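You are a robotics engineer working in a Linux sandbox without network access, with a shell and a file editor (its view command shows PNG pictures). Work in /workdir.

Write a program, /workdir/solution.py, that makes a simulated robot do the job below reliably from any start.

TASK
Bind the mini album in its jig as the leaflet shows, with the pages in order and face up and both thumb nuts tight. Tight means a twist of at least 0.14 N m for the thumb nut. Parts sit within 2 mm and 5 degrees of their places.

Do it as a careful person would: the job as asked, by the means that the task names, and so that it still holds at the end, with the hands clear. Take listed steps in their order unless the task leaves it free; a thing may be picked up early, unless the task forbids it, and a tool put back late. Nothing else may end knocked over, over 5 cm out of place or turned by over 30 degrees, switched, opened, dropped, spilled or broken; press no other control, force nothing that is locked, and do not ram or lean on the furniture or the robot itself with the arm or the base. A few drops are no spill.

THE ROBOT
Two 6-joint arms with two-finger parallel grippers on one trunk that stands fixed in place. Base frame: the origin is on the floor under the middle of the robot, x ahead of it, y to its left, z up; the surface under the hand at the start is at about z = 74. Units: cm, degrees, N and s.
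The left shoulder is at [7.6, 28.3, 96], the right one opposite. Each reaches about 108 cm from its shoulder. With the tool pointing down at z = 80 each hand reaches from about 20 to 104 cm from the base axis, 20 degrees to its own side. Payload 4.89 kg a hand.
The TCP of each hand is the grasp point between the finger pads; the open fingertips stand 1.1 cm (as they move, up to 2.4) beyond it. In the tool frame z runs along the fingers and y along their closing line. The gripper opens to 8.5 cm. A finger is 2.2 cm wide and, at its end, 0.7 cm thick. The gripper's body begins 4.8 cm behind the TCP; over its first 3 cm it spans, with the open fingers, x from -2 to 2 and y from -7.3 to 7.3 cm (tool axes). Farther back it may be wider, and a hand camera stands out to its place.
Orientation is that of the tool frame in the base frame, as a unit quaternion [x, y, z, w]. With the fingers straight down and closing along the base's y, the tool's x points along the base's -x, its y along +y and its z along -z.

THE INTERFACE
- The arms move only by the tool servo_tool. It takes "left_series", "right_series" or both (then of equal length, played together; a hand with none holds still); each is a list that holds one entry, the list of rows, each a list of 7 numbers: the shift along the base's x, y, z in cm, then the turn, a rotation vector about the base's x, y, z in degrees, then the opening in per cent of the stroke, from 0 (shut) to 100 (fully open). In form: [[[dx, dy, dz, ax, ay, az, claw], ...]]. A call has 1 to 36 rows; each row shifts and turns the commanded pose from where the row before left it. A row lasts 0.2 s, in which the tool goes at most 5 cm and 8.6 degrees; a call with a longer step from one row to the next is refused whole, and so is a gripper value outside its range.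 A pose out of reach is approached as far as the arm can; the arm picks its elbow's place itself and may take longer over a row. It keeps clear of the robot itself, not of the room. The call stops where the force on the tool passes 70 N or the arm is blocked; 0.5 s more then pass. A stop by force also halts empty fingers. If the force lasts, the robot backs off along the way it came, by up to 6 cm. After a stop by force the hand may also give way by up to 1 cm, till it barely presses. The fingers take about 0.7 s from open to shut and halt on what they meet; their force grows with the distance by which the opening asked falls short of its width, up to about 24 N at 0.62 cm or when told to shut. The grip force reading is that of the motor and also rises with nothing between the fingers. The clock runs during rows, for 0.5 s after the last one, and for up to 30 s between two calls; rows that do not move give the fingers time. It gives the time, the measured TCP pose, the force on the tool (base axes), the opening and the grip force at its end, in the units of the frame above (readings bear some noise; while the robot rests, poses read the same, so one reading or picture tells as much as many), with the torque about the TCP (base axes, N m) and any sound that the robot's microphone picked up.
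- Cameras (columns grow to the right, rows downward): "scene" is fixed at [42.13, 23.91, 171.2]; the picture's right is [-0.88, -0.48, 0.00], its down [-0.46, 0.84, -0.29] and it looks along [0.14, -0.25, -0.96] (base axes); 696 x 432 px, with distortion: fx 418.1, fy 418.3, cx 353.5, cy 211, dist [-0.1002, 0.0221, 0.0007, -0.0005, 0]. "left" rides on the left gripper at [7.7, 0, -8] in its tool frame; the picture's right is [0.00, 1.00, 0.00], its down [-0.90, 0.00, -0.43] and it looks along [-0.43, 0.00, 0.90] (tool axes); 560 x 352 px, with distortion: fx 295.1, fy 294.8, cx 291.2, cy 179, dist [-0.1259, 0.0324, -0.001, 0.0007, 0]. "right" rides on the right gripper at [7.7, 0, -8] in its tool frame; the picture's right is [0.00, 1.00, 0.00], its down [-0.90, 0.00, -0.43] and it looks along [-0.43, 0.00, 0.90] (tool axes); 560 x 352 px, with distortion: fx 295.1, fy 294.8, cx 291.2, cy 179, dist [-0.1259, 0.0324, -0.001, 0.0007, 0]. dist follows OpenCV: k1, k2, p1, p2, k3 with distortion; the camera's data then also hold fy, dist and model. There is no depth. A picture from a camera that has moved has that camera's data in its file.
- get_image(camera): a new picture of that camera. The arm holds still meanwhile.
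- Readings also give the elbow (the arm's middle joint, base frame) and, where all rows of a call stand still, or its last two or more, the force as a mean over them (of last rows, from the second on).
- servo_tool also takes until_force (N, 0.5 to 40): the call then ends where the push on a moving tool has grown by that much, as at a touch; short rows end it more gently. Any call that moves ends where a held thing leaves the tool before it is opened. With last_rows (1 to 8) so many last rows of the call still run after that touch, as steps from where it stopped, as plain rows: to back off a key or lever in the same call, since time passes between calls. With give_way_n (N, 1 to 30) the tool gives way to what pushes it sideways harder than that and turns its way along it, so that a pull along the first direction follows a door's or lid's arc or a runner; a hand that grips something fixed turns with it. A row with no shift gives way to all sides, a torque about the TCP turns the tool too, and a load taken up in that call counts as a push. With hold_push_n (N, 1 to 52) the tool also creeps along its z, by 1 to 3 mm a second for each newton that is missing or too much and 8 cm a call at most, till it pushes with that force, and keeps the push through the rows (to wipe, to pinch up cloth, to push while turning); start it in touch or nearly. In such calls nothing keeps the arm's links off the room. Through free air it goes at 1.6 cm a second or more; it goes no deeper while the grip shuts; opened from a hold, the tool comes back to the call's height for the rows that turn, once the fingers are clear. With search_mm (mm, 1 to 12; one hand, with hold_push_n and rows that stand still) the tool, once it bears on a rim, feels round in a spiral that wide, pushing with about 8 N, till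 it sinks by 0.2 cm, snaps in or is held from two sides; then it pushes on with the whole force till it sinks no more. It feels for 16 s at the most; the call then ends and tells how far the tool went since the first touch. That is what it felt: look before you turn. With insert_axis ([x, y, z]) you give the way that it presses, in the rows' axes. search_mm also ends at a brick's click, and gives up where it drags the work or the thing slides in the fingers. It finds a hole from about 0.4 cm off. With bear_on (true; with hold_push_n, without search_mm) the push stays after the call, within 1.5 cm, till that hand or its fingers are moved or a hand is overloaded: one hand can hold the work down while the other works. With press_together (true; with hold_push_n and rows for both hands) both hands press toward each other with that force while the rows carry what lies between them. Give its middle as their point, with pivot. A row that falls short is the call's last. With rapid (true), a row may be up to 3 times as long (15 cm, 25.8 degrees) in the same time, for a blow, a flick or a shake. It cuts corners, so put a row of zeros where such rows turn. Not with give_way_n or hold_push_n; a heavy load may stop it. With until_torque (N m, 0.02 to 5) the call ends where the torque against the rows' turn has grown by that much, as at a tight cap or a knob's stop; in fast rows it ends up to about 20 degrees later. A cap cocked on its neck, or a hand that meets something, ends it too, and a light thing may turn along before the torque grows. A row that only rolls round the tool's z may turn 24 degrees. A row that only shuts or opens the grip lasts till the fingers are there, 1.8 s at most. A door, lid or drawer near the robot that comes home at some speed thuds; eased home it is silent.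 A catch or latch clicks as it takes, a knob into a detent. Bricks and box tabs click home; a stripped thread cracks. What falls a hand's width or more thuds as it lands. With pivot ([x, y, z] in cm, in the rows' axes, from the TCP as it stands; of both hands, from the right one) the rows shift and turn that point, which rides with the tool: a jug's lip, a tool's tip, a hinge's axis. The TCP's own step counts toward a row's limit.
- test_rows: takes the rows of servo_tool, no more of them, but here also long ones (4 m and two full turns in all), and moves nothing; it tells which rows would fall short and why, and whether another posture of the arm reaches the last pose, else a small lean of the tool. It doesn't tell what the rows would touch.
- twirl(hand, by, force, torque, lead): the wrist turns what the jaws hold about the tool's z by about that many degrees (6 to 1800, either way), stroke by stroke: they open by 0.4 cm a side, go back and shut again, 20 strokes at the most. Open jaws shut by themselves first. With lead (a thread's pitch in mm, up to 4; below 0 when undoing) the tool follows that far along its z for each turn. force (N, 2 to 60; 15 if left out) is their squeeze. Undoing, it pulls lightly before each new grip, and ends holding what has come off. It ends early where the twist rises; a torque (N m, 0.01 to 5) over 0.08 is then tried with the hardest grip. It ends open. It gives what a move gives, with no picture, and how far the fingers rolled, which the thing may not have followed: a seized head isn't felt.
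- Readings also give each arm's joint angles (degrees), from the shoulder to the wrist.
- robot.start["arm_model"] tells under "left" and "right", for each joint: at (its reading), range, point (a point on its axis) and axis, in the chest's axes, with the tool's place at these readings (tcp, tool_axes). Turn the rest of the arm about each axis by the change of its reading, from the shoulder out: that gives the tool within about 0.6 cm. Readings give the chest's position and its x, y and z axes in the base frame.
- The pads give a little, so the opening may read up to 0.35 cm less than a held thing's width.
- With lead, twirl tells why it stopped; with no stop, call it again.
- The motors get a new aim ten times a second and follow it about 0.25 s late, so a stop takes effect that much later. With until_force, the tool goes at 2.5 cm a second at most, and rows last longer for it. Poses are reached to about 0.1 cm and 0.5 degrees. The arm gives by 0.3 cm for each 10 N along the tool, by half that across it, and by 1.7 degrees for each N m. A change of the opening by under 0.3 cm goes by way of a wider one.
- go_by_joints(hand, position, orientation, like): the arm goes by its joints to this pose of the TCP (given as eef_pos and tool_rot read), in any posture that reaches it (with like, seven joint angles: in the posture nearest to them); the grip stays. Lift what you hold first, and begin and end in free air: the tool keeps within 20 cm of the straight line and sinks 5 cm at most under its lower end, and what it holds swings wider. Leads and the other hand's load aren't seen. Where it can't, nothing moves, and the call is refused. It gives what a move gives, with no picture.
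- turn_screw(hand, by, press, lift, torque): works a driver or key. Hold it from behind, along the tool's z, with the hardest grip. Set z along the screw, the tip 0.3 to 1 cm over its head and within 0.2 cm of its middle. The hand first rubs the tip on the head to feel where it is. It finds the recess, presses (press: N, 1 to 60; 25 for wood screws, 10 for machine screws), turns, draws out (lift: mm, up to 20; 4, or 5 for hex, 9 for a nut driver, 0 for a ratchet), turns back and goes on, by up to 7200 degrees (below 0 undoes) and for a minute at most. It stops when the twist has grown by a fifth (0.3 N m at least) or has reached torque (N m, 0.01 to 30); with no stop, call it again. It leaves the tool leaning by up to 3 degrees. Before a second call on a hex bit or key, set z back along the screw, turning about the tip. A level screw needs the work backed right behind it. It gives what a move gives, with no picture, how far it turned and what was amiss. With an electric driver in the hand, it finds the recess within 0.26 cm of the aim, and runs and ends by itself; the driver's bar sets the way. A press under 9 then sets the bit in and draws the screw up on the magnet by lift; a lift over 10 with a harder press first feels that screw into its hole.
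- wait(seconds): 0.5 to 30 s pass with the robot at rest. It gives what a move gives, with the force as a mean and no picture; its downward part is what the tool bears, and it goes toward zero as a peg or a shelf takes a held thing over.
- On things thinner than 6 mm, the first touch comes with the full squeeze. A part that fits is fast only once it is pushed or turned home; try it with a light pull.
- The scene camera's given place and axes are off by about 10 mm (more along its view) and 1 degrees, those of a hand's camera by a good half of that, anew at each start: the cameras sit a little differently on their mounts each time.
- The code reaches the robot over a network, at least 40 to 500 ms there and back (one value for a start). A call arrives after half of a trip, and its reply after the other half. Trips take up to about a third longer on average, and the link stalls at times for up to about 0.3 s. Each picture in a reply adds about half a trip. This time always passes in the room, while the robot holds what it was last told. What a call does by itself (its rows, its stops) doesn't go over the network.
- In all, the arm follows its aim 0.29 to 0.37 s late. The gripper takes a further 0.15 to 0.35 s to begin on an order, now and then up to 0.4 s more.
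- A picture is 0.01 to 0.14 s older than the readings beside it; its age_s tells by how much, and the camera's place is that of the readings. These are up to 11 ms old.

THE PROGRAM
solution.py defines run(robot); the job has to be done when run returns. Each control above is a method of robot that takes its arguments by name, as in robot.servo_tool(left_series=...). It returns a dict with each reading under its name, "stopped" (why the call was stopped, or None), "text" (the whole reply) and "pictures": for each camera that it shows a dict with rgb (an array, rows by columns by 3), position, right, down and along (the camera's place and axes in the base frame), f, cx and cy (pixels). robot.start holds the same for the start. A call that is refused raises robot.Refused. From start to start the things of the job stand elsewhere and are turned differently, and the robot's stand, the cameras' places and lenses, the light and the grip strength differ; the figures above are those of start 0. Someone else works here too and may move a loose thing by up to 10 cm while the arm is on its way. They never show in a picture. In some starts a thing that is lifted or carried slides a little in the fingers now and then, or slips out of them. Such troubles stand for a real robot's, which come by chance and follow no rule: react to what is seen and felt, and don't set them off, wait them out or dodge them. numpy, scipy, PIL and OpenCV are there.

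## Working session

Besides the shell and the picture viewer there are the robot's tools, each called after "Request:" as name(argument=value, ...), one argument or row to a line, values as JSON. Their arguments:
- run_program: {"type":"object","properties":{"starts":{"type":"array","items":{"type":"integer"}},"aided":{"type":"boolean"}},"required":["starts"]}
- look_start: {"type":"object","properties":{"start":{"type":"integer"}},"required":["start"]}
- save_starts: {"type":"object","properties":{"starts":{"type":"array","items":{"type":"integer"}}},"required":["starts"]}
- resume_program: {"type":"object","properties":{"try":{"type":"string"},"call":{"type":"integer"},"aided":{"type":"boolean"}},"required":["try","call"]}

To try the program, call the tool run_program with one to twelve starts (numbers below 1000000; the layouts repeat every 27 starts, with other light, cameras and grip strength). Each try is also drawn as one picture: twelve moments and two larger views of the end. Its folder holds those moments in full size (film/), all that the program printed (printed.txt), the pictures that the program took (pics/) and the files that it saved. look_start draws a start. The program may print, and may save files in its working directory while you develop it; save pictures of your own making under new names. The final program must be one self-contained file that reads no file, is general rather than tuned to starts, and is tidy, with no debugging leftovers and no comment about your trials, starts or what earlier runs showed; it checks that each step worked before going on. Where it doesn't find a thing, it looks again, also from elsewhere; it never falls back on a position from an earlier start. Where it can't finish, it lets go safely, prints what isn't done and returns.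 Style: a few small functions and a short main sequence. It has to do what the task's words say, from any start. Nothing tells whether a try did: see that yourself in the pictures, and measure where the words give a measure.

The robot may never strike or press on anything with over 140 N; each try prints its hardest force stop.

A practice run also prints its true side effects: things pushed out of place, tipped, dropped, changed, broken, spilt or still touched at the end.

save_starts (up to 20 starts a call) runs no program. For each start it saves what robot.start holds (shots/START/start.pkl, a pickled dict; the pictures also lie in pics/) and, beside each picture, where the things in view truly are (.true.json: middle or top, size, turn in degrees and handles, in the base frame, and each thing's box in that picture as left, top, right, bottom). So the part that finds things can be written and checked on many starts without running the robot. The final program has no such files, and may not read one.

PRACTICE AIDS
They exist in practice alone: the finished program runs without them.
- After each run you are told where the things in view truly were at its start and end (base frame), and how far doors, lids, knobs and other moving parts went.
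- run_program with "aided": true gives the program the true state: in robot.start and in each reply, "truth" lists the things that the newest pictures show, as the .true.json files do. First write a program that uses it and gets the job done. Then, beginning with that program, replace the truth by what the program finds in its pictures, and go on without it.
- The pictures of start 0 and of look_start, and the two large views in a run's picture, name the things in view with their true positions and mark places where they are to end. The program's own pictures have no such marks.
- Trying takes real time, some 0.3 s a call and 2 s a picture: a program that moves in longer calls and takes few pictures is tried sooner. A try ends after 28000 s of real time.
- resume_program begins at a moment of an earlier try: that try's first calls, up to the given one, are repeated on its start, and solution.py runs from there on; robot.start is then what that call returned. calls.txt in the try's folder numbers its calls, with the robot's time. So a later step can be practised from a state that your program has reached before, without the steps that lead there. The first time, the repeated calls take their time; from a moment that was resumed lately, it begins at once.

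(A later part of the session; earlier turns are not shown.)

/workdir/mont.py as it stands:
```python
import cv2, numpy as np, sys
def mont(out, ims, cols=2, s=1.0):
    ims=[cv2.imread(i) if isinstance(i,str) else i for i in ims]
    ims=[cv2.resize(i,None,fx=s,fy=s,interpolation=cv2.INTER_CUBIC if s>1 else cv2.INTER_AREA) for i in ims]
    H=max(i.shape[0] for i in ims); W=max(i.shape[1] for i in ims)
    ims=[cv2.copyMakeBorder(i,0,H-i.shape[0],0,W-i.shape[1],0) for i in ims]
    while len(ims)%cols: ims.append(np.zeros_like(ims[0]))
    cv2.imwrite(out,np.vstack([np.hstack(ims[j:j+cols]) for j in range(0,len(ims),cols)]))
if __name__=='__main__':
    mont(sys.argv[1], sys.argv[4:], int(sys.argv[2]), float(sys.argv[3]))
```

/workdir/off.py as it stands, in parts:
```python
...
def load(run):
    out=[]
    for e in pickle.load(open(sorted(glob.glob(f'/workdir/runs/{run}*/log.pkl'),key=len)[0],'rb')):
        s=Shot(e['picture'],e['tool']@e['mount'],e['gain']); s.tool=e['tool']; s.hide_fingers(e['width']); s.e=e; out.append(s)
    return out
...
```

```bash
cd /workdir; cat src/a_geom.py src/c_hand.py
```

```text
"""Binds the mini album: threads pages, spacers and cover on the posts, then tightens both thumb nuts.

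Poses are 4x4 matrices in the base frame (cm). A flat part has its origin in the middle of its top
face, x along its length, y toward its holes and z up. A nut has its origin in the middle of its top.
"""
from dataclasses import dataclass
from itertools import product

import cv2
import numpy as np
from scipy.ndimage import gaussian_filter1d, map_coordinates
from scipy.optimize import least_squares, minimize
from scipy.spatial.transform import Rotation


@dataclass(frozen=True)
class Kind:
    """The shape and look of a part; `picture` is a patch of other colour (half length, from y, to y)."""
    name: str
    colour: str
    length: float
    width: float
    thickness: float
    hole_y: float = 0.0
    picture: tuple = ()
    picture_height: float = 0.0
    ground: str = ""


PHOTO = (4.3, -2.15, 0.6)
BOARD = Kind("back board", "teal", 11.8, 5.8, 0.3, 1.9, ground="wood")
RED = Kind("red page", "red", 11.2, 5.2, 0.2, 1.85, PHOTO, 0.25)
YELLOW = Kind("yellow page", "yellow", 11.2, 5.2, 0.2, 1.85, PHOTO, 0.25)
BLUE = Kind("blue page", "blue", 11.2, 5.2, 0.2, 1.85, PHOTO, 0.25)
PINK = Kind("pink page", "pink", 11.2, 5.2, 0.2, 1.85)
COVER = Kind("cover", "teal", 11.8, 5.8, 0.3, 1.9, (2.5, -2.0, 0.0))
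SPACER = Kind("spacer strip", "dark", 11.2, 1.5, 0.3)
EDGEWISE = Kind("spacer strip on its edge", "dark", 11.2, 0.6, 1.4)
NUT = Kind("thumb nut", "brass", 2.2, 2.2, 1.4)
LEAFLET_ORDER = (RED, SPACER, YELLOW, SPACER, BLUE, SPACER, PINK, COVER)

HOLE_X, HOLE_RADIUS = 3.8, 0.3
POST_HEIGHT = 2.9       # above the back board
TABLE_Z = 74.0
REST_HEIGHT = 1.2       # of the ribs and of the jig's plate, above the table
JIG_BOXES = (           # plate, corner blocks and posts in the back board's frame: |x| from, to, y from, to, top
    (0, 8.5, -5.0, 5.0, -0.3), (4.3, 6.7, 1.7, 3.7, 0.2), (4.3, 6.7, -3.7, -1.7, 0.2), (3.5, 4.1, 1.6, 2.2, POST_HEIGHT))


# ---------------------------------------------------------------- geometry

def pose(position=(0, 0, 0), rotvec=(0, 0, 0)):
    out = np.eye(4)
    out[:3, :3] = Rotation.from_rotvec(rotvec, degrees=True).as_matrix()
    out[:3, 3] = position
    return out


def level(position, yaw):
    return pose(position, (0, 0, yaw))


def shifted(frame, shift):
    return pose(shift) @ frame


def raised(frame, height):
    return shifted(frame, (0, 0, height))


def turned(frame, rotvec, point):
    """The frame turned about a point; the rotation vector is in base axes."""
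    return pose(point) @ pose(rotvec=rotvec) @ pose(-np.asarray(point)) @ frame


def apply(frame, points):
    return np.asarray(points, float) @ frame[:3, :3].T + frame[:3, 3]


def inverse(frame):
    return np.linalg.inv(frame)


def rotvec_of(frame):
    return Rotation.from_matrix(frame[:3, :3]).as_rotvec(degrees=True)


def heading(direction):
    return np.degrees(np.arctan2(direction[1], direction[0]))


def yaw_of(frame):
    return heading(frame[:2, 0])


def tilt_of(frame):
    return np.degrees(np.arccos(min(1.0, abs(frame[2, 2]))))


def apart(a, b):
    """The level distance between two poses."""
    return np.linalg.norm(a[:2, 3] - b[:2, 3])


def holes(kind):
    return np.array([[-HOLE_X, kind.hole_y, 0], [HOLE_X, kind.hole_y, 0]])


FINGERS_DOWN = pose(rotvec=(0, 180, 0))
CAMERA_MOUNT = pose((7.7, 0, -8), (0, -25.5, 0)) @ pose(rotvec=(0, 0, 90))


def fingertip(opening):
    """How far the fingertips stand beyond the TCP; they swing forward as they shut."""
    return np.sqrt(6.06 ** 2 - (opening / 2 - 0.5) ** 2) - 3.66


def fingertips(tool, opening, play=0.0):
    """Points on the ends of both fingers, and on a margin round their outer sides."""
    return apply(tool, [(x, side * (opening / 2 + y), fingertip(opening)) for side in (-1, 1)
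                        for x in np.linspace(-1.1 - play, 1.1 + play, 7) for y in np.linspace(0, 0.7 + play, 4)])


def lowest_fingertip(tool, opening):
    return fingertips(tool, opening)[:, 2].min()


# ---------------------------------------------------------------- the arms

STROKE = 8.5
PAN_AXIS, SHOULDER_Z = (6.0, 42.0), 96.0
ARM_LENGTH, WRIST_ASIDE, WRIST_OUT, TOOL_LENGTH = 81.7, 13.3, 10.0, 24.2


class Trouble(Exception):
    """A step did not work."""


class Hand:
    """One arm with its gripper and camera. `tool` is the measured pose and `aim` the commanded one."""

    def __init__(self, robot, side):
        self.robot, self.side = robot, side
        self.sign = 1 if side == "left" else -1
        self.read(robot.start)
        self.aim, self.opening = self.tool, self.width
        self.mount, self.gain = CAMERA_MOUNT, 1.0
        given = Shot.given_pose(robot.start["pictures"][side]) @ inverse(CAMERA_MOUNT)
        self.picture_offset = self.tool[:3, 3] - given[:3, 3]

    @property
    def middle_yaw(self):
        return -15 * self.sign

    def read(self, reply):
        rotation = Rotation.from_quat(reply[self.side + "_tool_rot"])
        self.tool = pose(reply[self.side + "_eef_pos"], rotation.as_rotvec(degrees=True))
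        self.width = reply[self.side + "_width"]
        self.force = np.array(reply.get(self.side + "_mean force", reply[self.side + "_force"]))
        self.twist = reply[self.side + "_wrist_torque"][2]
        self.stopped = reply["stopped"]
        self.text = reply["text"]
        self.reply = {k: v for k, v in reply.items() if k != "pictures"}

    def look(self):
        picture = self.robot.get_image(camera=self.side)["pictures"][self.side]
        tool = shifted(Shot.given_pose(picture) @ inverse(CAMERA_MOUNT), self.picture_offset)
        shot = Shot(picture, tool @ self.mount, self.gain)
        shot.tool = tool
        shot.hide_fingers(self.width)
        return shot

    def spare_reach(self, tool):
        """By how much the arm could still stretch at this pose."""
        wrist = tool[:3, 3] - TOOL_LENGTH * tool[:3, 2] - (PAN_AXIS[0], self.sign * PAN_AXIS[1], SHOULDER_Z)
        pan = np.arctan2(wrist[1], wrist[0]) + self.sign * np.arcsin(min(1.0, WRIST_ASIDE / np.hypot(*wrist[:2])))
        aside = np.array([-np.sin(pan), np.cos(pan), 0])
        outward = np.cross(tool[:3, 2], aside)
        end = wrist - aside * (wrist @ aside) - WRIST_OUT * outward / np.linalg.norm(outward)
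        return ARM_LENGTH - np.linalg.norm(end)

    def outward(self, place):
        """The level direction from the shoulder to a place."""
        way = place[:2, 3] - (PAN_AXIS[0], self.sign * PAN_AXIS[1])
        return way / np.linalg.norm(way)

    def leaned(self, tool, point, spare=1.0):
        """The pose, leaned about a point away from the shoulder by as little as brings it within reach."""
        x, y = self.outward(tool)
        for angle in range(46):
            trial = turned(tool, (angle * y, -angle * x, 0), point)
            if self.spare_reach(trial) > spare:
                break
        return trial

    def lean_and_yaw(self, tool):
        """An orientation as a lean and a yaw that lies within the range of the wrist."""
        axis = np.cross((0, 0, -1), tool[:3, 2])
        lean = axis / max(np.linalg.norm(axis), 1e-9) * tilt_of(tool)
        yaw = yaw_of(pose(rotvec=-lean) @ tool @ FINGERS_DOWN)
        return np.r_[lean, (yaw - self.middle_yaw + 180) % 360 - 180 + self.middle_yaw]

    def rows(self, start, goal, step):
        first, last = self.lean_and_yaw(start), self.lean_and_yaw(goal)
        shift = goal[:3, 3] - start[:3, 3]
        count = int(max(np.linalg.norm(shift) / step, np.linalg.norm(last - first) / 7.5)) + 1
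        turns = [pose(rotvec=way[:3]) @ level((0, 0, 0), way[3]) for way in np.linspace(first, last, count + 1)]
        claw = float(np.clip(100 * self.opening / STROKE, 0, 100))
        return [[*(shift / count).tolist(), *rotvec_of(b @ inverse(a)).tolist(), claw] for a, b in zip(turns, turns[1:])]

    def send(self, rows, **guard):
        self.read(self.robot.servo_tool(**{self.side + "_series": [rows]}, **guard))

    def move(self, *goals, opening=None, step=4.0, still=0, **guard):
        """Goes through the poses, then rests for `still` rows. Tells whether nothing stopped it."""
        self.opening = self.opening if opening is None else opening
        way = [self.aim, *goals] + [goals[-1] if goals else self.aim] * still
        rows = [row for start, goal in zip(way, way[1:]) for row in self.rows(start, goal, step)]
        for first in range(0, len(rows), 36):
            self.send(rows[first:first + 36], **guard)
            if self.stopped:
                break
        miss = inverse(way[-1]) @ self.tool
        if not self.stopped and (np.linalg.norm(miss[:3, 3]) > 1.2 or np.linalg.norm(rotvec_of(miss)) > 3):
            self.stopped = "it fell short"
            note("SHORT", self.text[-400:])
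        self.aim = self.tool if self.stopped or "hold_push_n" in guard else way[-1]
        return not self.stopped

    def grip(self, opening):
        return self.move(opening=opening, still=2)

    def work_down(self, goal):
        """Lowers the hand to a pose. Where it catches, it circles under a light push until it slips on."""
        circle = [(np.cos(angle), np.sin(angle), 0) for angle in np.linspace(0, 2 * np.pi, 9)]
        for radius in (0.15, 0.25, 0.15, 0.35, 0.25):
            self.move(goal, step=0.25, until_force=4)
            left = self.tool[2, 3] - goal[2, 3]
            state("work_down %.2f" % left, self)
            if not self.stopped or left < 0.2 or self.is_empty():
                return True
            pushing = raised(goal, left - 0.2)
            self.move(*(shifted(pushing, radius * np.array(way)) for way in circle), pushing)
        return False

    def roll(self, yaw, opening, step=23.9, **guard):
        """Sets the grip, then turns the tool about its own axis to a yaw. Tells whether nothing stopped it."""
        self.opening = opening
        angle = self.lean_and_yaw(self.aim)[3] - yaw
        count = int(abs(angle) / step) + 1
        claw = 100 * opening / STROKE
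        self.send([[0, 0, 0, 0, 0, 0, claw]] + [[0, 0, 0, *(self.aim[:3, 2] * angle / count).tolist(), claw]] * count, **guard)
        self.aim = self.tool if self.stopped or "hold_push_n" in guard else self.aim @ pose(rotvec=(0, 0, angle))
        return not self.stopped

    def is_empty(self):
        """Whether the fingers, told to squeeze, have met nothing."""
        return self.width < self.opening + 0.25 and self.opening > 0

    def home_in(self, goal, tolerance=0.05):
        """Goes on toward a pose until the readings agree with it; the joints stick by about a millimetre."""
        for _ in range(5):
            error = goal[:3, 3] - self.tool[:3, 3]
            twist = rotvec_of(goal @ inverse(self.tool))
            if np.linalg.norm(error * (1, 1, 0.5)) < tolerance and np.linalg.norm(twist) < 0.4:
                break
            self.aim = shifted(turned(self.tool, 0.25 * twist, self.tool[:3, 3]), 0.25 * error)
            if not self.move(goal, still=1):
                break
        return np.linalg.norm(goal[:3, 3] - self.tool[:3, 3]) < 0.3
```

```bash
cd /workdir; ls runs/031_start2; cat runs/031_start2/notes.txt | cut -c1-220 | head -90
```

```text
calls.txt
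film
film.png
log.pkl
notes.txt
pics
printed.txt
snaps.pkl
solution.py
mount left [ 0.15  0.33 -0.03] [ 0.1   0.19 -0.22] [76.08 -1.97 75.48 | -89.9 t0.0] 0.17
mount right [-0.24 -0.11  1.14] [-0.69 -0.05  0.08] [76.09 -1.98 75.50 | -90.1 t0.0] 0.1
red page [66.59 -26.98 75.40 | -95.0 t0.0]
spacer strip [89.09 -29.73 75.40 | 85.0 t0.0] [86.83 22.78 75.40 | 80.0 t0.0] [83.84 -28.98 75.40 | 85.0 t0.0]
yellow page [79.58 23.28 75.40 | -95.0 t0.0]
blue page [62.83 25.53 75.40 | -95.0 t0.0]
pink page [71.33 24.53 75.40 | 85.0 t0.0]
cover [75.34 -27.98 75.40 | -95.0 t0.0]
thumb nut [82.83 12.78 75.40 | 0.0 t0.0] [86.83 4.78 75.40 | 0.0 t0.0] [78.08 28.53 75.40 | 0.0 t0.0]
MARK 43 add red page t=76 cpu=14
look red page [66.47 -26.85 75.40 | -96.4 t0.0] 0.95 1.0
lean -0.0 0.0 0 0.6
above [-0.12 -0.07 -0.03] [ 66.35 -26.92  78.4 ] F [ 0.7  0.1 -0.9] w 6.53 
grip [ 66.31 -26.81  76.95] F [-0.3  -0.25  1.54] w 5.24 
carried [ 68.11 -11.98  81.21] F [ 0.   1.2 -0.4] w 5.24 
MARK 53 dropped
x DROP red page -8 -10 6
scan 0.5 -0.07
stack [ 0.  -0.   0.8] [ 0.  0. -0.] 0.0 -0.07
MARK 59 add red page t=108 cpu=16
look red page [68.00 -11.90 74.20 | -95.7 t0.0] 0.95 0.98
lean -0.0 0.0 -1 0.2
above [-0.12  0.05  0.1 ] [ 67.79 -12.85  77.62] F [0.  0.1 0.1] w 6.51 
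grip [ 67.83 -12.94  76.08] F [-1.29 -0.06  3.72] w 5.18 
carried [74.91 -6.94 81.14] F [-0.7  0.3 -0.6] w 5.18 
MARK 70 dropped
x DROP red page -1 -5 6
scan -1.4 0.21
stack [ 1.26 -0.01 -1.47] [  9.17 -10.15  -4.91] 0.38 0.56
MARK 76 add red page t=141 cpu=18
look red page [75.01 -5.97 75.92 | -86.7 t1.0] 0.92 0.99
lean -1.0 4.0 1 0.3
above [-0.16  0.04  0.73] [74.82 -4.7  79.92] F [-0.8 -0.2  0. ] w 6.51 stopped in row 6 (right hand): the force on the tool changed by as much as was asked; the 
grip [75.34 -4.8  77.93] F [7.51 1.09 3.35] w 5.55 
carried [76.48 -0.78 81.15] F [-0.2 -0.1  0.4] w 4.45 
TROUBLE the red page has left the fingers
scan -1.45 0.09
stack [ 1.86 -0.51 -1.84] [ 24.21  -1.43 -11.99] 0.47 0.54
look red page [73.70 -6.07 76.06 | -102.6 t2.8] 1.0 0.99
lean 3.0 -0.0 -1 0.61
above [-0.    0.07 -0.04] [73.34 -6.94 79.03] F [-0.4  0.2 -0.6] w 6.51 
grip [73.47 -6.94 77.78] F [1.03 0.34 3.44] w 5.21 
carried [76.06 -2.91 81.23] F [-1.1  0.  -0.5] w 5.21 
held [ 0.07  0.01 -0.08] [ 1.94 -0.09  0.58] 0.93 [-0.83  0.04  1.8 ] 5.21
gap 0.19 1.9 10.9
work_down 3.32 [76.29 -2.73 81.02] F [ 0.1 -0.3  2.8] w 5.21 stopped in row 3 (right hand): the force on the tool changed by as much as was asked; the 
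work_down 3.37 [76.37 -2.71 81.07] F [-0.6 -0.9  2.3] w 5.21 stopped in row 3 (right hand): the force on the tool changed by as much as was asked; the 
work_down 3.35 [76.2  -2.83 81.05] F [-0.5 -0.2  1.5] w 5.21 stopped in row 3 (right hand): the force on the tool changed by as much as was asked; the 
work_down 3.33 [76.19 -2.8  81.03] F [-0.1  0.9  1.8] w 5.21 stopped in row 3 (right hand): the force on the tool changed by as much as was asked; the 
work_down 3.37 [76.21 -2.85 81.07] F [-0.3 -1.   0.9] w 5.21 stopped in row 3 (right hand): the force on the tool changed by as much as was asked; the 
TROUBLE the holes of the red page miss the posts
scan 2.85 0.28
stack [-0.1   0.65  1.87] [34.43  1.53 -4.69] 0.89 0.86
look red page [76.76 -1.90 77.58 | -93.7 t34.5] 0.74 0.87
lean -34.0 -0.0 0 0.32
above [-0.02 -0.06  0.05] [74.91 -1.84 80.3 ] F [-0.3  0.3  0.6] w 6.51 
touch [75.64 -1.85 79.29] F [ 0.7 -0.9  1.6] w 6.51 stopped in row 4 (left hand): the force on the tool changed by as much as was asked; the c
touch again [75.72 -1.91 79.31] F [ 0.4 -0.2  1.3] w 5.79 stopped in row 2 (left hand): the force on the tool changed by as much as was asked; the c
grip [75.65 -1.92 79.36] F [-0.14  0.01  1.91] w 4.41 
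TROUBLE the grip on the red page failed
scan 2.85 0.26
stack [-0.08  0.72  1.83] [34.99  1.33 -5.24] 0.86 0.8
look red page [76.78 -1.85 77.47 | -94.6 t35.3] 0.7 0.85
lean 35.0 -0.0 0 0.13
above [ 0.09 -0.07 -0.12] [74.9  -1.76 80.16] F [-0.6  0.5  0.3] w 6.52 
touch [75.53 -1.76 79.26] F [-0.1 -0.4  0.3] w 6.52 stopped in row 4 (right hand): the force on the tool changed by as much as was asked; the 
touch again [75.63 -1.77 79.3 ] F [1.3 0.  1.6] w 5.78 stopped in row 2 (right hand): the force on the tool changed by as much as was asked; the 
grip [75.59 -1.75 79.34] F [-0.26  0.1   0.88] w 4.44 
TROUBLE the grip on the red page failed
scan 2.8 0.3
stack [-0.08  0.64  1.81] [36.2   1.4  -5.06] 0.9 0.88
look red page [76.76 -1.85 77.51 | -94.3 t36.3] 0.74 0.87
x ways [2.53 2.52 2.29 0.42]
x down 1.1 [79.85 -2.09 80.86] F [0.8 0.5 0. ] w 0.01 stopped in row 11 (left hand): the force on the tool changed by as much as was asked; the 
pushing [79.82 -2.1  80.37] F [-0.19  0.05 -0.03] w 0.01 
x swept [79.09 -2.01 80.31] F [2.1 0.2 0.4] w 0.01 stopped in row 7 (left hand): the force on the tool changed by as much as was asked; the c
look red page [76.30 -1.97 77.31 | -89.7 t20.0] 0.86 0.92
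lean 20.0 -0.0 0 0.61
above [-0.07 -0.01 -0.11] [75.19 -1.99 80.04] F [-0.7 -0.6  0.4] w 6.55 
grip [75.4  -1.92 78.85] F [-5.47 -0.56  2.33] w 4.53 
TROUBLE the grip on the red page failed
scan 0.4 0.83
stack [-0.09 -0.    0.3 ] [1.48 3.13 0.09] 0.85 0.93
work_down 0.42 [77.85 -1.95 78.6 ] F [ 0.3 -0.6  1. ] w 0.0 stopped in row 16 (right hand): the force on the tool changed by as much as was asked; the
work_down 0.17 [78.03 -2.05 78.35] F [ 2.8 -1.7  4.8] w 0.0 
scan 0.2 0.83
MARK 191 add spacer strip t=381 cpu=30
look spacer strip [89.13 -29.49 75.50 | -96.4 t0.0] 0.99 0.97
lean 0.0 -0.0 0 0.7
above [-0.02 -0.07 -0.05] [ 89.11 -29.56  78.84] F [-0.1  0.3 -0.4] w 2.85 
```

```bash
cd /workdir; cat runs/031_start2/notes.txt | cut -c1-200 | sed -n '91,$p'; cat runs/031_start2/printed.txt | tail -30 | cut -c1-250; ls runs/031_start2/pics | tail -20; cat off.py
```

```text
grip [ 89.14 -29.56  77.15] F [ 0.01  0.01 -0.07] w 1.47 
carried [80.1  -7.51 81.7 ] F [-0.2 -0.1 -0.1] w 1.47 
MARK 201 dropped
x DROP spacer strip 4 -6 6
scan 0.9 -0.09
stack [2.41 0.18 0.85] [-8.65 -5.87 -0.7 ] 0.39 0.32
Traceback (most recent call last):
  File "solution.py", line 1520, in run
    try: main(Counted(robot))
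         ~~~~^^^^^^^^^^^^^^^^
  File "solution.py", line 1549, in main
    add_to_stack(bench, kind); break
    ~~~~~~~~~~~~^^^^^^^^^^^^^
  File "solution.py", line 1511, in g
    mark(bench, '%s %s t=%.0f cpu=%.0f' % (label, getattr(a[0], 'name', a[0]), max(h.reply.get('t', 0) for h in bench.hands), _time.process_time()))
    ~~~~^^^^^^^^^^^^^^^^^^^^^^^^^^^^^^^^^^^^^^^^^^^^^^^^^^^^^^^^^^^^^^^^^^^^^^^^^^^^^^^^^^^^^^^^^^^^^^^^^^^^^^^^^^^^^^^^^^^^^^^^^^^^^^^^^^^^^^^^^^^^
  File "solution.py", line 1492, in mark
    SNAPS[CALLS[0]] = _pk.dumps(d)
                      ~~~~~~~~~^^^
AttributeError: Can't get local object 'main.<locals>.<lambda>'

194_left.json
194_left.png
196_left.json
196_left.png
206_right.json
206_right.png
208_right.json
208_right.png
210_right.json
210_right.png
221_right.json
221_right.png
229_right.json
229_right.png
231_right.json
231_right.png
244_right.json
244_right.png
246_right.json
246_right.png
import pickle,glob,sys,time
for _f in sorted(glob.glob('/workdir/src/*.py')): exec(open(_f).read())
from mont import mont
np.set_printoptions(precision=2,suppress=True,linewidth=190)
def P(f): return '[%.2f %.2f %.2f | %.1f t%.1f]' % (*f[:3, 3], yaw_of(f), tilt_of(f))
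def V(f): return '%s %s' % (f[:3, 3], rotvec_of(f))
def load(run):
    out=[]
    for e in pickle.load(open(sorted(glob.glob(f'/workdir/runs/{run}*/log.pkl'),key=len)[0],'rb')):
        s=Shot(e['picture'],e['tool']@e['mount'],e['gain']); s.tool=e['tool']; s.hide_fingers(e['width']); s.e=e; out.append(s)
    return out
def draw(s,kind=None,part=None,edges=None,k=2):
    im=cv2.resize(s.picture['rgb'][...,::-1],None,fx=k,fy=k,interpolation=cv2.INTER_CUBIC)
    for c in cv2.findContours(cv2.resize(s.hidden,None,fx=k,fy=k),cv2.RETR_EXTERNAL,cv2.CHAIN_APPROX_SIMPLE)[0]: cv2.polylines(im,[c],True,(255,0,255),1)
    if part is not None:
        for u in s.project(apply(part,outline(kind)[0])): cv2.circle(im,tuple(np.round((u+.5)*k-.5).astype(int).tolist()),1,(0,255,0),-1)
    if edges is not None:
        for u in edges[1]: cv2.circle(im,tuple(np.round((u+.5)*k-.5).astype(int).tolist()),1,(0,0,255),-1)
    return im
```

```bash
cd /workdir; cat src/b_vision.py
```

```text
# ---------------------------------------------------------------- pictures

COLOURS = {  # hue from, hue to, least and most saturation
    "red": (350, 374, 0.45, 1.0), "pink": (320, 362, 0.13, 0.43), "yellow": (41, 62, 0.52, 1.0),
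    "blue": (210, 240, 0.42, 1.0), "teal": (155, 198, 0.33, 1.0), "wood": (10, 44, 0.17, 0.7),
    "brass": (37, 64, 0.47, 1.0), "warm": (15, 110, 0.05, 1.0)}
MAT_COLOUR = np.array([0.9, 1.0, 1.1])


class Shot:
    """A picture with its camera's pose, white balance and the region that the fingers hide."""

    def __init__(self, picture, camera=None, gain=1.0):
        self.picture = picture
        self.camera = self.given_pose(picture) if camera is None else camera
        self.size = np.array(picture["rgb"].shape[1::-1])
        self.hidden = np.zeros(picture["rgb"].shape[:2], np.uint8)
        self.tool = None
        self.balance(gain)

    @staticmethod
    def given_pose(picture):
        axes = np.array([picture["right"], picture["down"], picture["along"]], float).T
        return pose(picture["position"], Rotation.from_matrix(axes).as_rotvec(degrees=True))

    def balance(self, gain):
        self.gain = gain
        self.rgb = (self.picture["rgb"] * gain).astype(np.float32)
        self.hsv = cv2.cvtColor(cv2.GaussianBlur(self.rgb, (0, 0), 0.7), cv2.COLOR_RGB2HSV)
        self.masks = {}

    def balance_on_mat(self, centre, reach):
        """Takes the bluer half of the greyish pixels round a place on the table to be the mat."""
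        pixels, seen = self.plan(level((*centre[:2], TABLE_Z), 0), reach, 0.5, self.picture["rgb"])
        pixels = pixels[seen].astype(float)
        pixels = pixels[(pixels.min(1) > 0.55 * pixels.max(1)) & (pixels.min(1) > 45) & (pixels.max(1) < 235)]
        if len(pixels) > 200:
            ratios = pixels / pixels[:, 1:2]
            blueness = ratios[:, 2] / ratios[:, 0]
            self.balance(MAT_COLOUR / np.median(ratios[blueness >= np.median(blueness)], 0))

    def hide_fingers(self, opening):
        tip, inner = fingertip(opening), opening / 2
        for side in (-1, 1):
            for half, near, far, top, bottom in ((1.2, inner - 0.03, inner + 0.9, tip - 4.2, tip + 0.05),
                                                 (1.4, inner + 0.4, inner + 2.0, tip - 5.0, tip - 2.5),
                                                 (1.9, inner + 0.7, inner + 3.0, tip - 6.0, tip - 4.6)):
                box = [(x, side * y, z) for x in (-half, half) for y in (near, far) for z in (top, bottom)]
                corners = np.clip(self.project(apply(self.tool, box)), -2000, 2000).astype(np.int32)
                cv2.fillConvexPoly(self.hidden, cv2.convexHull(corners), 1)

    def project(self, points, camera=None):
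        local = apply(inverse(self.camera if camera is None else camera), points)
        x, y = np.moveaxis(local[..., :2] / np.maximum(local[..., 2:], 1e-3), -1, 0)
        k1, k2, p1, p2, k3 = self.picture["dist"]
        r2 = np.minimum(x * x + y * y, 4.0)
        radial = 1 + r2 * (k1 + r2 * (k2 + r2 * k3))
        u = x * radial + 2 * p1 * x * y + p2 * (r2 + 2 * x * x)
        v = y * radial + p1 * (r2 + 2 * y * y) + 2 * p2 * x * y
        return np.stack([self.picture["f"] * u + self.picture["cx"], self.picture["fy"] * v + self.picture["cy"]], -1)

    def sample(self, image, pixels):
        return map_coordinates(image, [pixels[..., 1], pixels[..., 0]], order=1, mode="nearest")

    def colours(self, pixels):
        return np.stack([self.sample(self.rgb[..., channel], pixels) for channel in range(3)], -1)

    def sees(self, pixels):
        return np.all((pixels > 1) & (pixels < self.size - 2), -1) & (self.sample(self.hidden, pixels) == 0)

    def plan(self, frame, reach, cell, image):
        """The image laid on the xy plane of a frame (rows along y), and where the picture shows that plane."""
        steps = np.arange(-round(reach / cell), round(reach / cell) + 1) * cell
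        x, y = np.meshgrid(steps, steps)
        pixels = self.project(apply(frame, np.stack([x, y, 0 * x], -1))).astype(np.float32)
        return cv2.remap(image, pixels[..., 0], pixels[..., 1], cv2.INTER_LINEAR), self.sees(pixels)

    def mask(self, colour):
        if colour not in self.masks:
            hue, saturation, value = np.moveaxis(self.hsv, -1, 0)
            if colour == "dark":
                mat = (abs(hue - 210) < 40) & (abs(saturation - 0.2) < 0.12) & (value > 50) & (self.hidden == 0)
                usual = np.median(value[mat]) if mat.sum() > 500 else 0.8 * np.median(value)
                shaded_mat = (abs(hue - 220) < 50) & (saturation > 0.11)
                found = (value < 0.72 * usual) & (saturation < 0.33) & ~shaded_mat
            else:
                first, last, least, most = COLOURS[colour]
                found = ((hue - first) % 360 < last - first) & (saturation > least) & (saturation <= most)
                found &= value > 25
            self.masks[colour] = found.astype(np.float32)
            if colour in ("brass", "warm"):  # bridges the highlights
                self.masks[colour] = cv2.morphologyEx(self.masks[colour], cv2.MORPH_CLOSE, np.ones((7, 7)))
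        return self.masks[colour]


def pattern(kind, x, y):
    """The regions that make up a part's look, as (colour, +1 if it is there or -1 if not, region)."""
    if kind is NUT:
        radius = np.hypot(x, y)
        ring = (radius > 1.4) & (radius < 2.3)
        sectors = [("brass", -1, ring & (along > radius / 2)) for along in (x, -x, y, -y)]
        return [("brass", 1, radius < 0.95)] + sectors
    outside = np.maximum(abs(x) - kind.length / 2, abs(y) - kind.width / 2)
    body, ring = outside < -0.1, (outside > 0.1) & (outside < 0.9)
    regions = [(kind.colour, -1, ring & side) for side in
               (abs(x) > kind.length / 2, y > kind.width / 2, y < -kind.width / 2)]
    if kind.picture:
        half, low, high = kind.picture
        patch = np.maximum(abs(x) - half, abs(y - (low + high) / 2) - (high - low) / 2)
        regions.append((kind.colour, -1, patch < -0.2))
        body &= patch > 0.15
    else:
        regions.append((kind.colour, 1, body & (abs(x) < 2.2) & (abs(y) < 1.8)))
    if kind.ground:
        regions.append((kind.ground, 1, (outside > 0.4) & (outside < 1.4)))
    return regions + [(kind.colour, 1, body & (x < 0)), (kind.colour, 1, body & (x >= 0))]


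def match(shot, kind, frame, reach, turns=None, least=0.25):
    """Where the part's look fits on the xy plane of a frame, as (score, pose), the best first."""
    cell = 0.25 if reach > 15 else 0.15
    half = int((kind.length / 2 + 2.2) / cell)
    if turns is None:
        turns = [0] if kind is NUT else np.arange(0, 360 if kind.picture else 180, 5)
    x, y = np.meshgrid(*[np.arange(-half, half + 1) * cell] * 2)
    plans, best, best_turn = {}, -1.0, 0.0
    for turn in turns:
        cos, sin = np.cos(np.radians(turn)), np.sin(np.radians(turn))
        scores = []
        for colour, sign, region in pattern(kind, cos * x + sin * y, cos * y - sin * x):
            if colour not in plans:
                mask, seen = shot.plan(frame, reach + half * cell, cell, shot.mask(colour))
                plans[colour] = (2 * mask - 1) * seen
            kernel = (sign * region / region.sum()).astype(np.float32)
            scores.append(cv2.matchTemplate(plans[colour], kernel, cv2.TM_CCORR))
        score = 0.6 * np.min(scores, 0) + 0.4 * np.mean(scores, 0)
        best_turn = np.where(score > best, turn, best_turn)
        best = np.maximum(best, score)
    found = []
    while best.max() > least and len(found) < 8:
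        row, column = np.unravel_index(best.argmax(), best.shape)
        place = (np.array([column, row]) - len(best) // 2) * cell
        found.append((best[row, column], frame @ level((*place, 0), best_turn[row, column])))
        rows, columns = np.ogrid[:len(best), :len(best)]
        local = apply(level((0, 0, 0), -best_turn[row, column]),
                      np.stack(np.broadcast_arrays(columns - column, rows - row, 0), -1) * cell)
        best[(abs(local[..., 0]) < 0.9 * kind.length) & (abs(local[..., 1]) < 0.9 * kind.width)] = -1
    return found


def fitness(shot, kind, parts):
    """How well the picture's colours fit the part at each of these poses, from -1 to 1."""
    x, y = np.meshgrid(np.arange(-7, 7, 0.11), np.arange(-4, 4, 0.11))
    parts, scores = np.array(parts), []
    for colour, sign, region in pattern(kind, x, y):
        points = np.random.default_rng(0).choice(np.stack([x, y, 0 * x], -1)[region], 60)
        pixels = shot.project(points @ parts[:, :3, :3].transpose(0, 2, 1) + parts[:, None, :3, 3])
        scores.append(np.mean(sign * (2 * shot.sample(shot.mask(colour), pixels) - 1) * shot.sees(pixels), 1))
    return 0.3 * np.min(scores, 0) + 0.7 * np.mean(scores, 0)


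def search(shot, kind, part, slack, seed):
    """Finds a pose that may be far from the first one, by drawing poses ever closer round those that fit best."""
    random = np.random.default_rng(seed)
    mean, spread = np.zeros(6), np.diag(np.square(slack))
    for _ in range(16):
        trials = random.multivariate_normal(mean, spread, 250)
        changes = np.tile(np.eye(4), (len(trials), 1, 1))
        changes[:, :3, :3], changes[:, :3, 3] = Rotation.from_rotvec(trials[:, 3:], True).as_matrix(), trials[:, :3]
        best = trials[np.argsort(fitness(shot, kind, part @ changes))[-25:]]
        mean, spread = best.mean(0), 0.4 * spread + 0.6 * np.cov(best.T)
    return part @ pose(mean[:3], mean[3:])


def holes_first(shot, kind, part):
    """Of the two ways round that a plain rectangle can lie, the one with dark spots where the holes are."""
    def brightness(frame):
        spots = holes(kind)[:, None] + 0.4 * np.array([(x, y, 0) for x in np.linspace(-1, 1, 7) for y in np.linspace(-1, 1, 7)])
        values = shot.sample(shot.hsv[..., 2], shot.project(apply(frame, spots)))
        return np.mean(np.percentile(values, 8, axis=1) / np.percentile(values, 75, axis=1))
    return min((part, part @ level((0, 0, 0), 180)), key=brightness)


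def outline(kind):
    """Points on the edges of a part's top face, with their normals that point out of the material."""
    angles = np.arange(24) * np.pi / 12
    circle = np.stack([np.cos(angles), np.sin(angles), 0 * angles], 1)
    if kind is NUT:
        return circle * kind.width / 2, circle
    a, b = kind.length / 2, kind.width / 2
    points, normals = [], []
    for side in (-1, 1):
        points += [(u, side * b, 0) for u in np.linspace(0.5 - a, a - 0.5, 20)]
        points += [(side * a, u, 0) for u in np.linspace(0.35 - b, b - 0.35, 10)]
        normals += [(0, side, 0)] * 20 + [(side, 0, 0)] * 10
    points, normals = np.array(points, float), np.array(normals, float)
    if kind is BOARD:
        free = np.where(normals[:, 0] == 0, abs(points[:, 0]) < 4.1, abs(points[:, 1]) < 1.5)
        return points[free], normals[free]
    rims = [centre + HOLE_RADIUS * circle[::2] for centre in holes(kind)]
    return np.vstack([points, *rims]), np.vstack([normals, -circle[::2], -circle[::2]])


def likeness(shot, kind, part, colours):
    """How much colours resemble the part as this picture shows it, from 0 to 1."""
    points, normals = outline(kind)
    pixels = shot.project(apply(part, points - 0.3 * normals))
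    pixels = pixels[shot.sees(pixels) & (shot.sample(shot.mask(kind.colour), pixels) > 0.9)]
    if len(pixels) < 5:
        return np.zeros(colours.shape[:-1])
    own = np.median(shot.colours(pixels), 0)
    scale = np.maximum(colours @ own / (own @ own), 1e-3)
    tint = np.linalg.norm(colours - scale[..., None] * own, axis=-1) / (0.1 * scale * np.linalg.norm(own) + 6)
    return np.exp(-tint ** 2 - (np.log(scale) / 0.55) ** 2)


def visible_outline(shot, kind, part, widest_wall):
    """The outline's points that show as a clean edge, with their pixels and their normals in the picture."""
    points, normals = outline(kind)
    pixels = shot.project(apply(part, points))
    tangent = shot.project(apply(part, points + 0.01 * np.cross((0, 0, 1), normals))) - pixels
    outward = tangent[:, ::-1] * (1, -1) / np.linalg.norm(tangent, axis=1, keepdims=True)
    outward *= np.sign(np.sum(outward * (shot.project(apply(part, points + 0.01 * normals)) - pixels), 1))[:, None]
    lower = points - (0, 0, kind.thickness)
    lower_pixels = shot.project(apply(part, lower))
    wall = np.sum(outward * (lower_pixels - pixels), 1)
    usable = (wall < widest_wall) | (kind is NUT)
    if kind is SPACER:  # its walls are as dark as its top, so their lower edge is what shows
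        on_rim = (abs(points[:, 0]) < kind.length / 2) & (abs(points[:, 1]) < kind.width / 2)
        usable |= ~on_rim | (wall > 0.8 * wall[on_rim].max())
        points, pixels = np.where(wall[:, None] > 0, lower, points), np.where(wall[:, None] > 0, lower_pixels, pixels)
    usable &= shot.sees(pixels)
    return points[usable], pixels[usable], outward[usable]


def find_edges(shot, kind, part, reach):
    """Looks `reach` pixels to both sides of the outline.

    Gives the model's points, the pixels found for them, their normals and how many were looked for."""
    points, pixels, outward = visible_outline(shot, kind, part, 0.35 if reach < 6 else 5.0)
    steps = np.arange(-reach - 3, reach + 3.01, 0.25)
    lines = pixels[:, None] + steps[None, :, None] * outward[:, None]
    colours = shot.colours(lines)
    slope = 4 * np.linalg.norm(gaussian_filter1d(colours, 3, axis=1, order=1), axis=2)
    own, seen = likeness(shot, kind, part, colours), shot.sees(lines)
    middle, before, after = slope[:, 12:-12], slope[:, 11:-13], slope[:, 13:-11]
    merit = np.sqrt(middle) * own[:, :-24] * (1 - 0.9 * own[:, 24:])
    merit *= (middle >= before) & (middle > after) & (middle > 2.5) & seen[:, :-24] & seen[:, 24:]
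    at = np.arange(len(points)), merit.argmax(1)
    bend = np.minimum(before[at] - 2 * middle[at] + after[at], -1e-6)
    offset = steps[12:-12][at[1]] + 0.125 * (before[at] - after[at]) / bend
    good = merit[at] > 0.35
    return points[good], (pixels + offset[:, None] * outward)[good], outward[good], len(points)


def edge_errors(shot, part, edges, camera=None):
    points, pixels, outward, _ = edges
    return np.sum((shot.project(apply(part, points), camera) - pixels) * outward, 1)


def refine(shot, kind, part, slack, reaches=(14, 8, 4, 2.5)):
    """Fits the outline to the picture. `slack` is the doubt in the first pose (its own axes; cm, degrees).

    Gives the pose and the share of the outline that agrees with it."""
    change = np.zeros(6)
    for reach in reaches:
        edges = find_edges(shot, kind, part @ pose(change[:3], change[3:]), reach)

        def errors(trial):
            return edge_errors(shot, part @ pose(trial[:3], trial[3:]), edges)

        for _ in range(3):
            weight = 1 / np.sqrt(1 + (errors(change) / (reach / 5)) ** 2) / (reach / 3)
            change = least_squares(lambda trial: np.r_[errors(trial) * weight, trial / slack], change, max_nfev=4).x
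    agree = np.sum(abs(errors(change)) < 1.0) / max(edges[3], 12 if kind is NUT else 25)
    return part @ pose(change[:3], change[3:]), agree


def measure(shot, kind, part, slack):
    """Like refine, but searches more widely where the outline does not fit at once."""
    near = np.minimum(slack, (1, 1, 1, 6, 6, 6))
    fits = [refine(shot, kind, part, near)]
    while max(agree for _, agree in fits) < 0.7 and len(fits) < 7:
        fits.append(refine(shot, kind, search(shot, kind, part, slack, len(fits)), near, (8, 4, 2.5)))
    return max(fits, key=lambda fit: fit[1] + fitness(shot, kind, fit[:1])[0])


def triangulate(shots, points):
    """Where the lines of sight meet that run from each shot's camera through its point."""
    eyes = [shot.camera[:3, 3] for shot in shots]
    across = [np.eye(3) - np.outer(ray, ray) / (ray @ ray) for ray in np.subtract(points, eyes)]
    return np.linalg.solve(sum(across), sum(matrix @ eye for matrix, eye in zip(across, eyes)))


def other_end(face):
    return face @ pose((0, 0, -NUT.thickness), (180, 0, 0))


def silhouette_fit(shots, nut):
    """How well a nut at this pose fills its silhouettes, up to 1."""
    rims = apply(nut, np.vstack([outline(NUT)[0], outline(NUT)[0] - (0, 0, NUT.thickness)]))
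    scores = []
    for shot in shots:
        hull = cv2.convexHull(shot.project(rims).astype(np.float32))[:, 0]
        rays = np.linspace(hull, np.roll(hull, 1, 0), 4) - hull.mean(0)
        inner, outer = (shot.sample(shot.mask("warm"), hull.mean(0) + scale * rays).mean() for scale in (0.9, 1.15))
        scores.append(inner - outer)
    return np.mean(scores)


def lying_nut(shots, middle):
    """Fits a nut that lies on its side near a point. Gives the pose of the end that faces the last camera."""
    def end(x):
        return level(x[:3], x[3]) @ pose((NUT.thickness / 2, 0, 0), (0, 90, 0))

    fits = [minimize(lambda x: -silhouette_fit(shots, end(x)), (*middle, yaw), method="Nelder-Mead",
                     options={"initial_simplex": (*middle, yaw) + np.eye(5, 4) * (0.5, 0.5, 0.3, 25), "maxfev": 150})
            for yaw in (0, 45, 90, 135)]
    best = end(min(fits, key=lambda fit: fit.fun).x)
    return max((best, other_end(best)), key=lambda face: (shots[-1].camera - face)[:3, 3] @ face[:3, 2])


def closed_end(shot, face):
    """The pose of a nut's closed end: that of the face in view if its middle is evenly shaded, else that of the other."""
    x, y = np.mgrid[-1:1:19j, -1:1:19j]
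    inside = np.hypot(x, y) <= 1
    values = shot.plan(face, 0.45, 0.05, shot.hsv[..., 2])[0][inside]
    slopes = np.stack([x[inside], y[inside], np.ones(len(values))], 1)
    contrast = np.std(values - slopes @ np.linalg.lstsq(slopes, values, rcond=None)[0]) / values.mean()
    note("hole", round(contrast, 3))
    return face if contrast < 0.05 else other_end(face)


def calibrate(shots, board):
    """Finds the camera's true place on its hand together with the board's pose, from several views of the board."""
    views = [refine(shot, BOARD, guess, (2, 2, 1, 2, 2, 5))[0] for shot, guess in zip(shots, board)]
    edges = [find_edges(shot, BOARD, view, 2.5) for shot, view in zip(shots, views)]
    start = level((*views[0][:2, 3], TABLE_Z + REST_HEIGHT + BOARD.thickness), yaw_of(views[0]))
    slack = np.array([1, 1, 1, 2, 2, 2, 5, 5, 0.1, 10])

    def unpack(x):
        return CAMERA_MOUNT @ pose(x[:3], x[3:6]), start @ level(x[6:9], x[9])

    def errors(x):
        mount, frame = unpack(x)
        return np.concatenate([edge_errors(shot, frame, found, shot.tool @ mount) for shot, found in zip(shots, edges)])

    x = np.zeros(10)
    for scale in (100, 2, 0.7, 0.4, 0.4):
        weight = 1 / np.sqrt(1 + (errors(x) / scale) ** 2)
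        x = least_squares(lambda trial: np.r_[errors(trial) * weight, trial / slack], x).x
    return *unpack(x), np.median(abs(errors(x)))
```

```bash
cd /workdir; cat mont.py; cat > t7.py <<'E'
from off import *
L=load('031_start2')
for i,s in enumerate(L):
    if i>=20: print(i,s.e['who'],s.e['side'],[n[:60] for n in s.e.get('notes',[])][:2])
E
python3 t7.py
```

```text
import cv2, numpy as np, sys
def mont(out, ims, cols=2, s=1.0):
    ims=[cv2.imread(i) if isinstance(i,str) else i for i in ims]
    ims=[cv2.resize(i,None,fx=s,fy=s,interpolation=cv2.INTER_CUBIC if s>1 else cv2.INTER_AREA) for i in ims]
    H=max(i.shape[0] for i in ims); W=max(i.shape[1] for i in ims)
    ims=[cv2.copyMakeBorder(i,0,H-i.shape[0],0,W-i.shape[1],0) for i in ims]
    while len(ims)%cols: ims.append(np.zeros_like(ims[0]))
    cv2.imwrite(out,np.vstack([np.hstack(ims[j:j+cols]) for j in range(0,len(ims),cols)]))
if __name__=='__main__':
    mont(sys.argv[1], sys.argv[4:], int(sys.argv[2]), float(sys.argv[3]))
20 locate_flat right ['look red page [66.47 -26.85 75.40 | -96.4 t0.0] 0.95 1.0', 'lean -0.0 0.0 0 0.6']
21 look_at_stack right ['scan 0.5 -0.07', 'stack [ 0.  -0.   0.8] [ 0.  0. -0.] 0.0 -0.07']
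22 overview right []
23 locate_flat right ['look red page [68.00 -11.90 74.20 | -95.7 t0.0] 0.95 0.98', 'lean -0.0 0.0 -1 0.2']
24 look_at_stack right ['scan -1.4 0.21', 'stack [ 1.26 -0.01 -1.47] [  9.17 -10.15  -4.91] 0.38 0.56']
25 overview right []
26 locate_flat right ['look red page [75.01 -5.97 75.92 | -86.7 t1.0] 0.92 0.99', 'lean -1.0 4.0 1 0.3']
27 look_at_stack right ['scan -1.45 0.09', 'stack [ 1.86 -0.51 -1.84] [ 24.21  -1.43 -11.99] 0.47 0.54']
28 overview right []
29 locate_flat right ['look red page [73.70 -6.07 76.06 | -102.6 t2.8] 1.0 0.99', 'lean 3.0 -0.0 -1 0.61']
30 in_hand right ['held [ 0.07  0.01 -0.08] [ 1.94 -0.09  0.58] 0.93 [-0.83  0.', 'gap 0.19 1.9 10.9']
31 look_at_stack right ['scan 2.85 0.28', 'stack [-0.1   0.65  1.87] [34.43  1.53 -4.69] 0.89 0.86']
32 overview right []
33 locate_flat left []
34 locate_flat left ['look red page [76.76 -1.90 77.58 | -93.7 t34.5] 0.74 0.87', 'lean -34.0 -0.0 0 0.32']
35 look_at_stack left ['scan 2.85 0.26', 'stack [-0.08  0.72  1.83] [34.99  1.33 -5.24] 0.86 0.8']
36 overview left []
37 locate_flat right ['look red page [76.78 -1.85 77.47 | -94.6 t35.3] 0.7 0.85', 'lean 35.0 -0.0 0 0.13']
38 look_at_stack right ['scan 2.8 0.3', 'stack [-0.08  0.64  1.81] [36.2   1.4  -5.06] 0.9 0.88']
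39 overview right []
40 locate_flat left []
41 locate_flat left ['look red page [76.76 -1.85 77.51 | -94.3 t36.3] 0.74 0.87', 'x ways [2.53 2.52 2.29 0.42]']
42 locate_flat right []
43 locate_flat right []
44 locate_flat right ['look red page [76.30 -1.97 77.31 | -89.7 t20.0] 0.86 0.92', 'lean 20.0 -0.0 0 0.61']
45 look_at_stack right ['scan 0.4 0.83', 'stack [-0.09 -0.    0.3 ] [1.48 3.13 0.09] 0.85 0.93']
46 look_at_stack right ['scan 0.2 0.83']
47 locate_flat right ['look spacer strip [89.13 -29.49 75.50 | -96.4 t0.0] 0.99 0.9', 'lean 0.0 -0.0 0 0.7']
48 look_at_stack right ['scan 0.9 -0.09', 'stack [2.41 0.18 0.85] [-8.65 -5.87 -0.7 ] 0.39 0.32']
49 overview right []
```

```bash
cd /workdir; cat > t7.py <<'E'
from off import *
L=load('031_start2')
mont('my/a1.png',[L[i].picture['rgb'][...,::-1].copy() for i in (26,27,29,30,31,45,46,48,49)],3,1.0)
E
python3 t7.py
```

```text
(no output)
```

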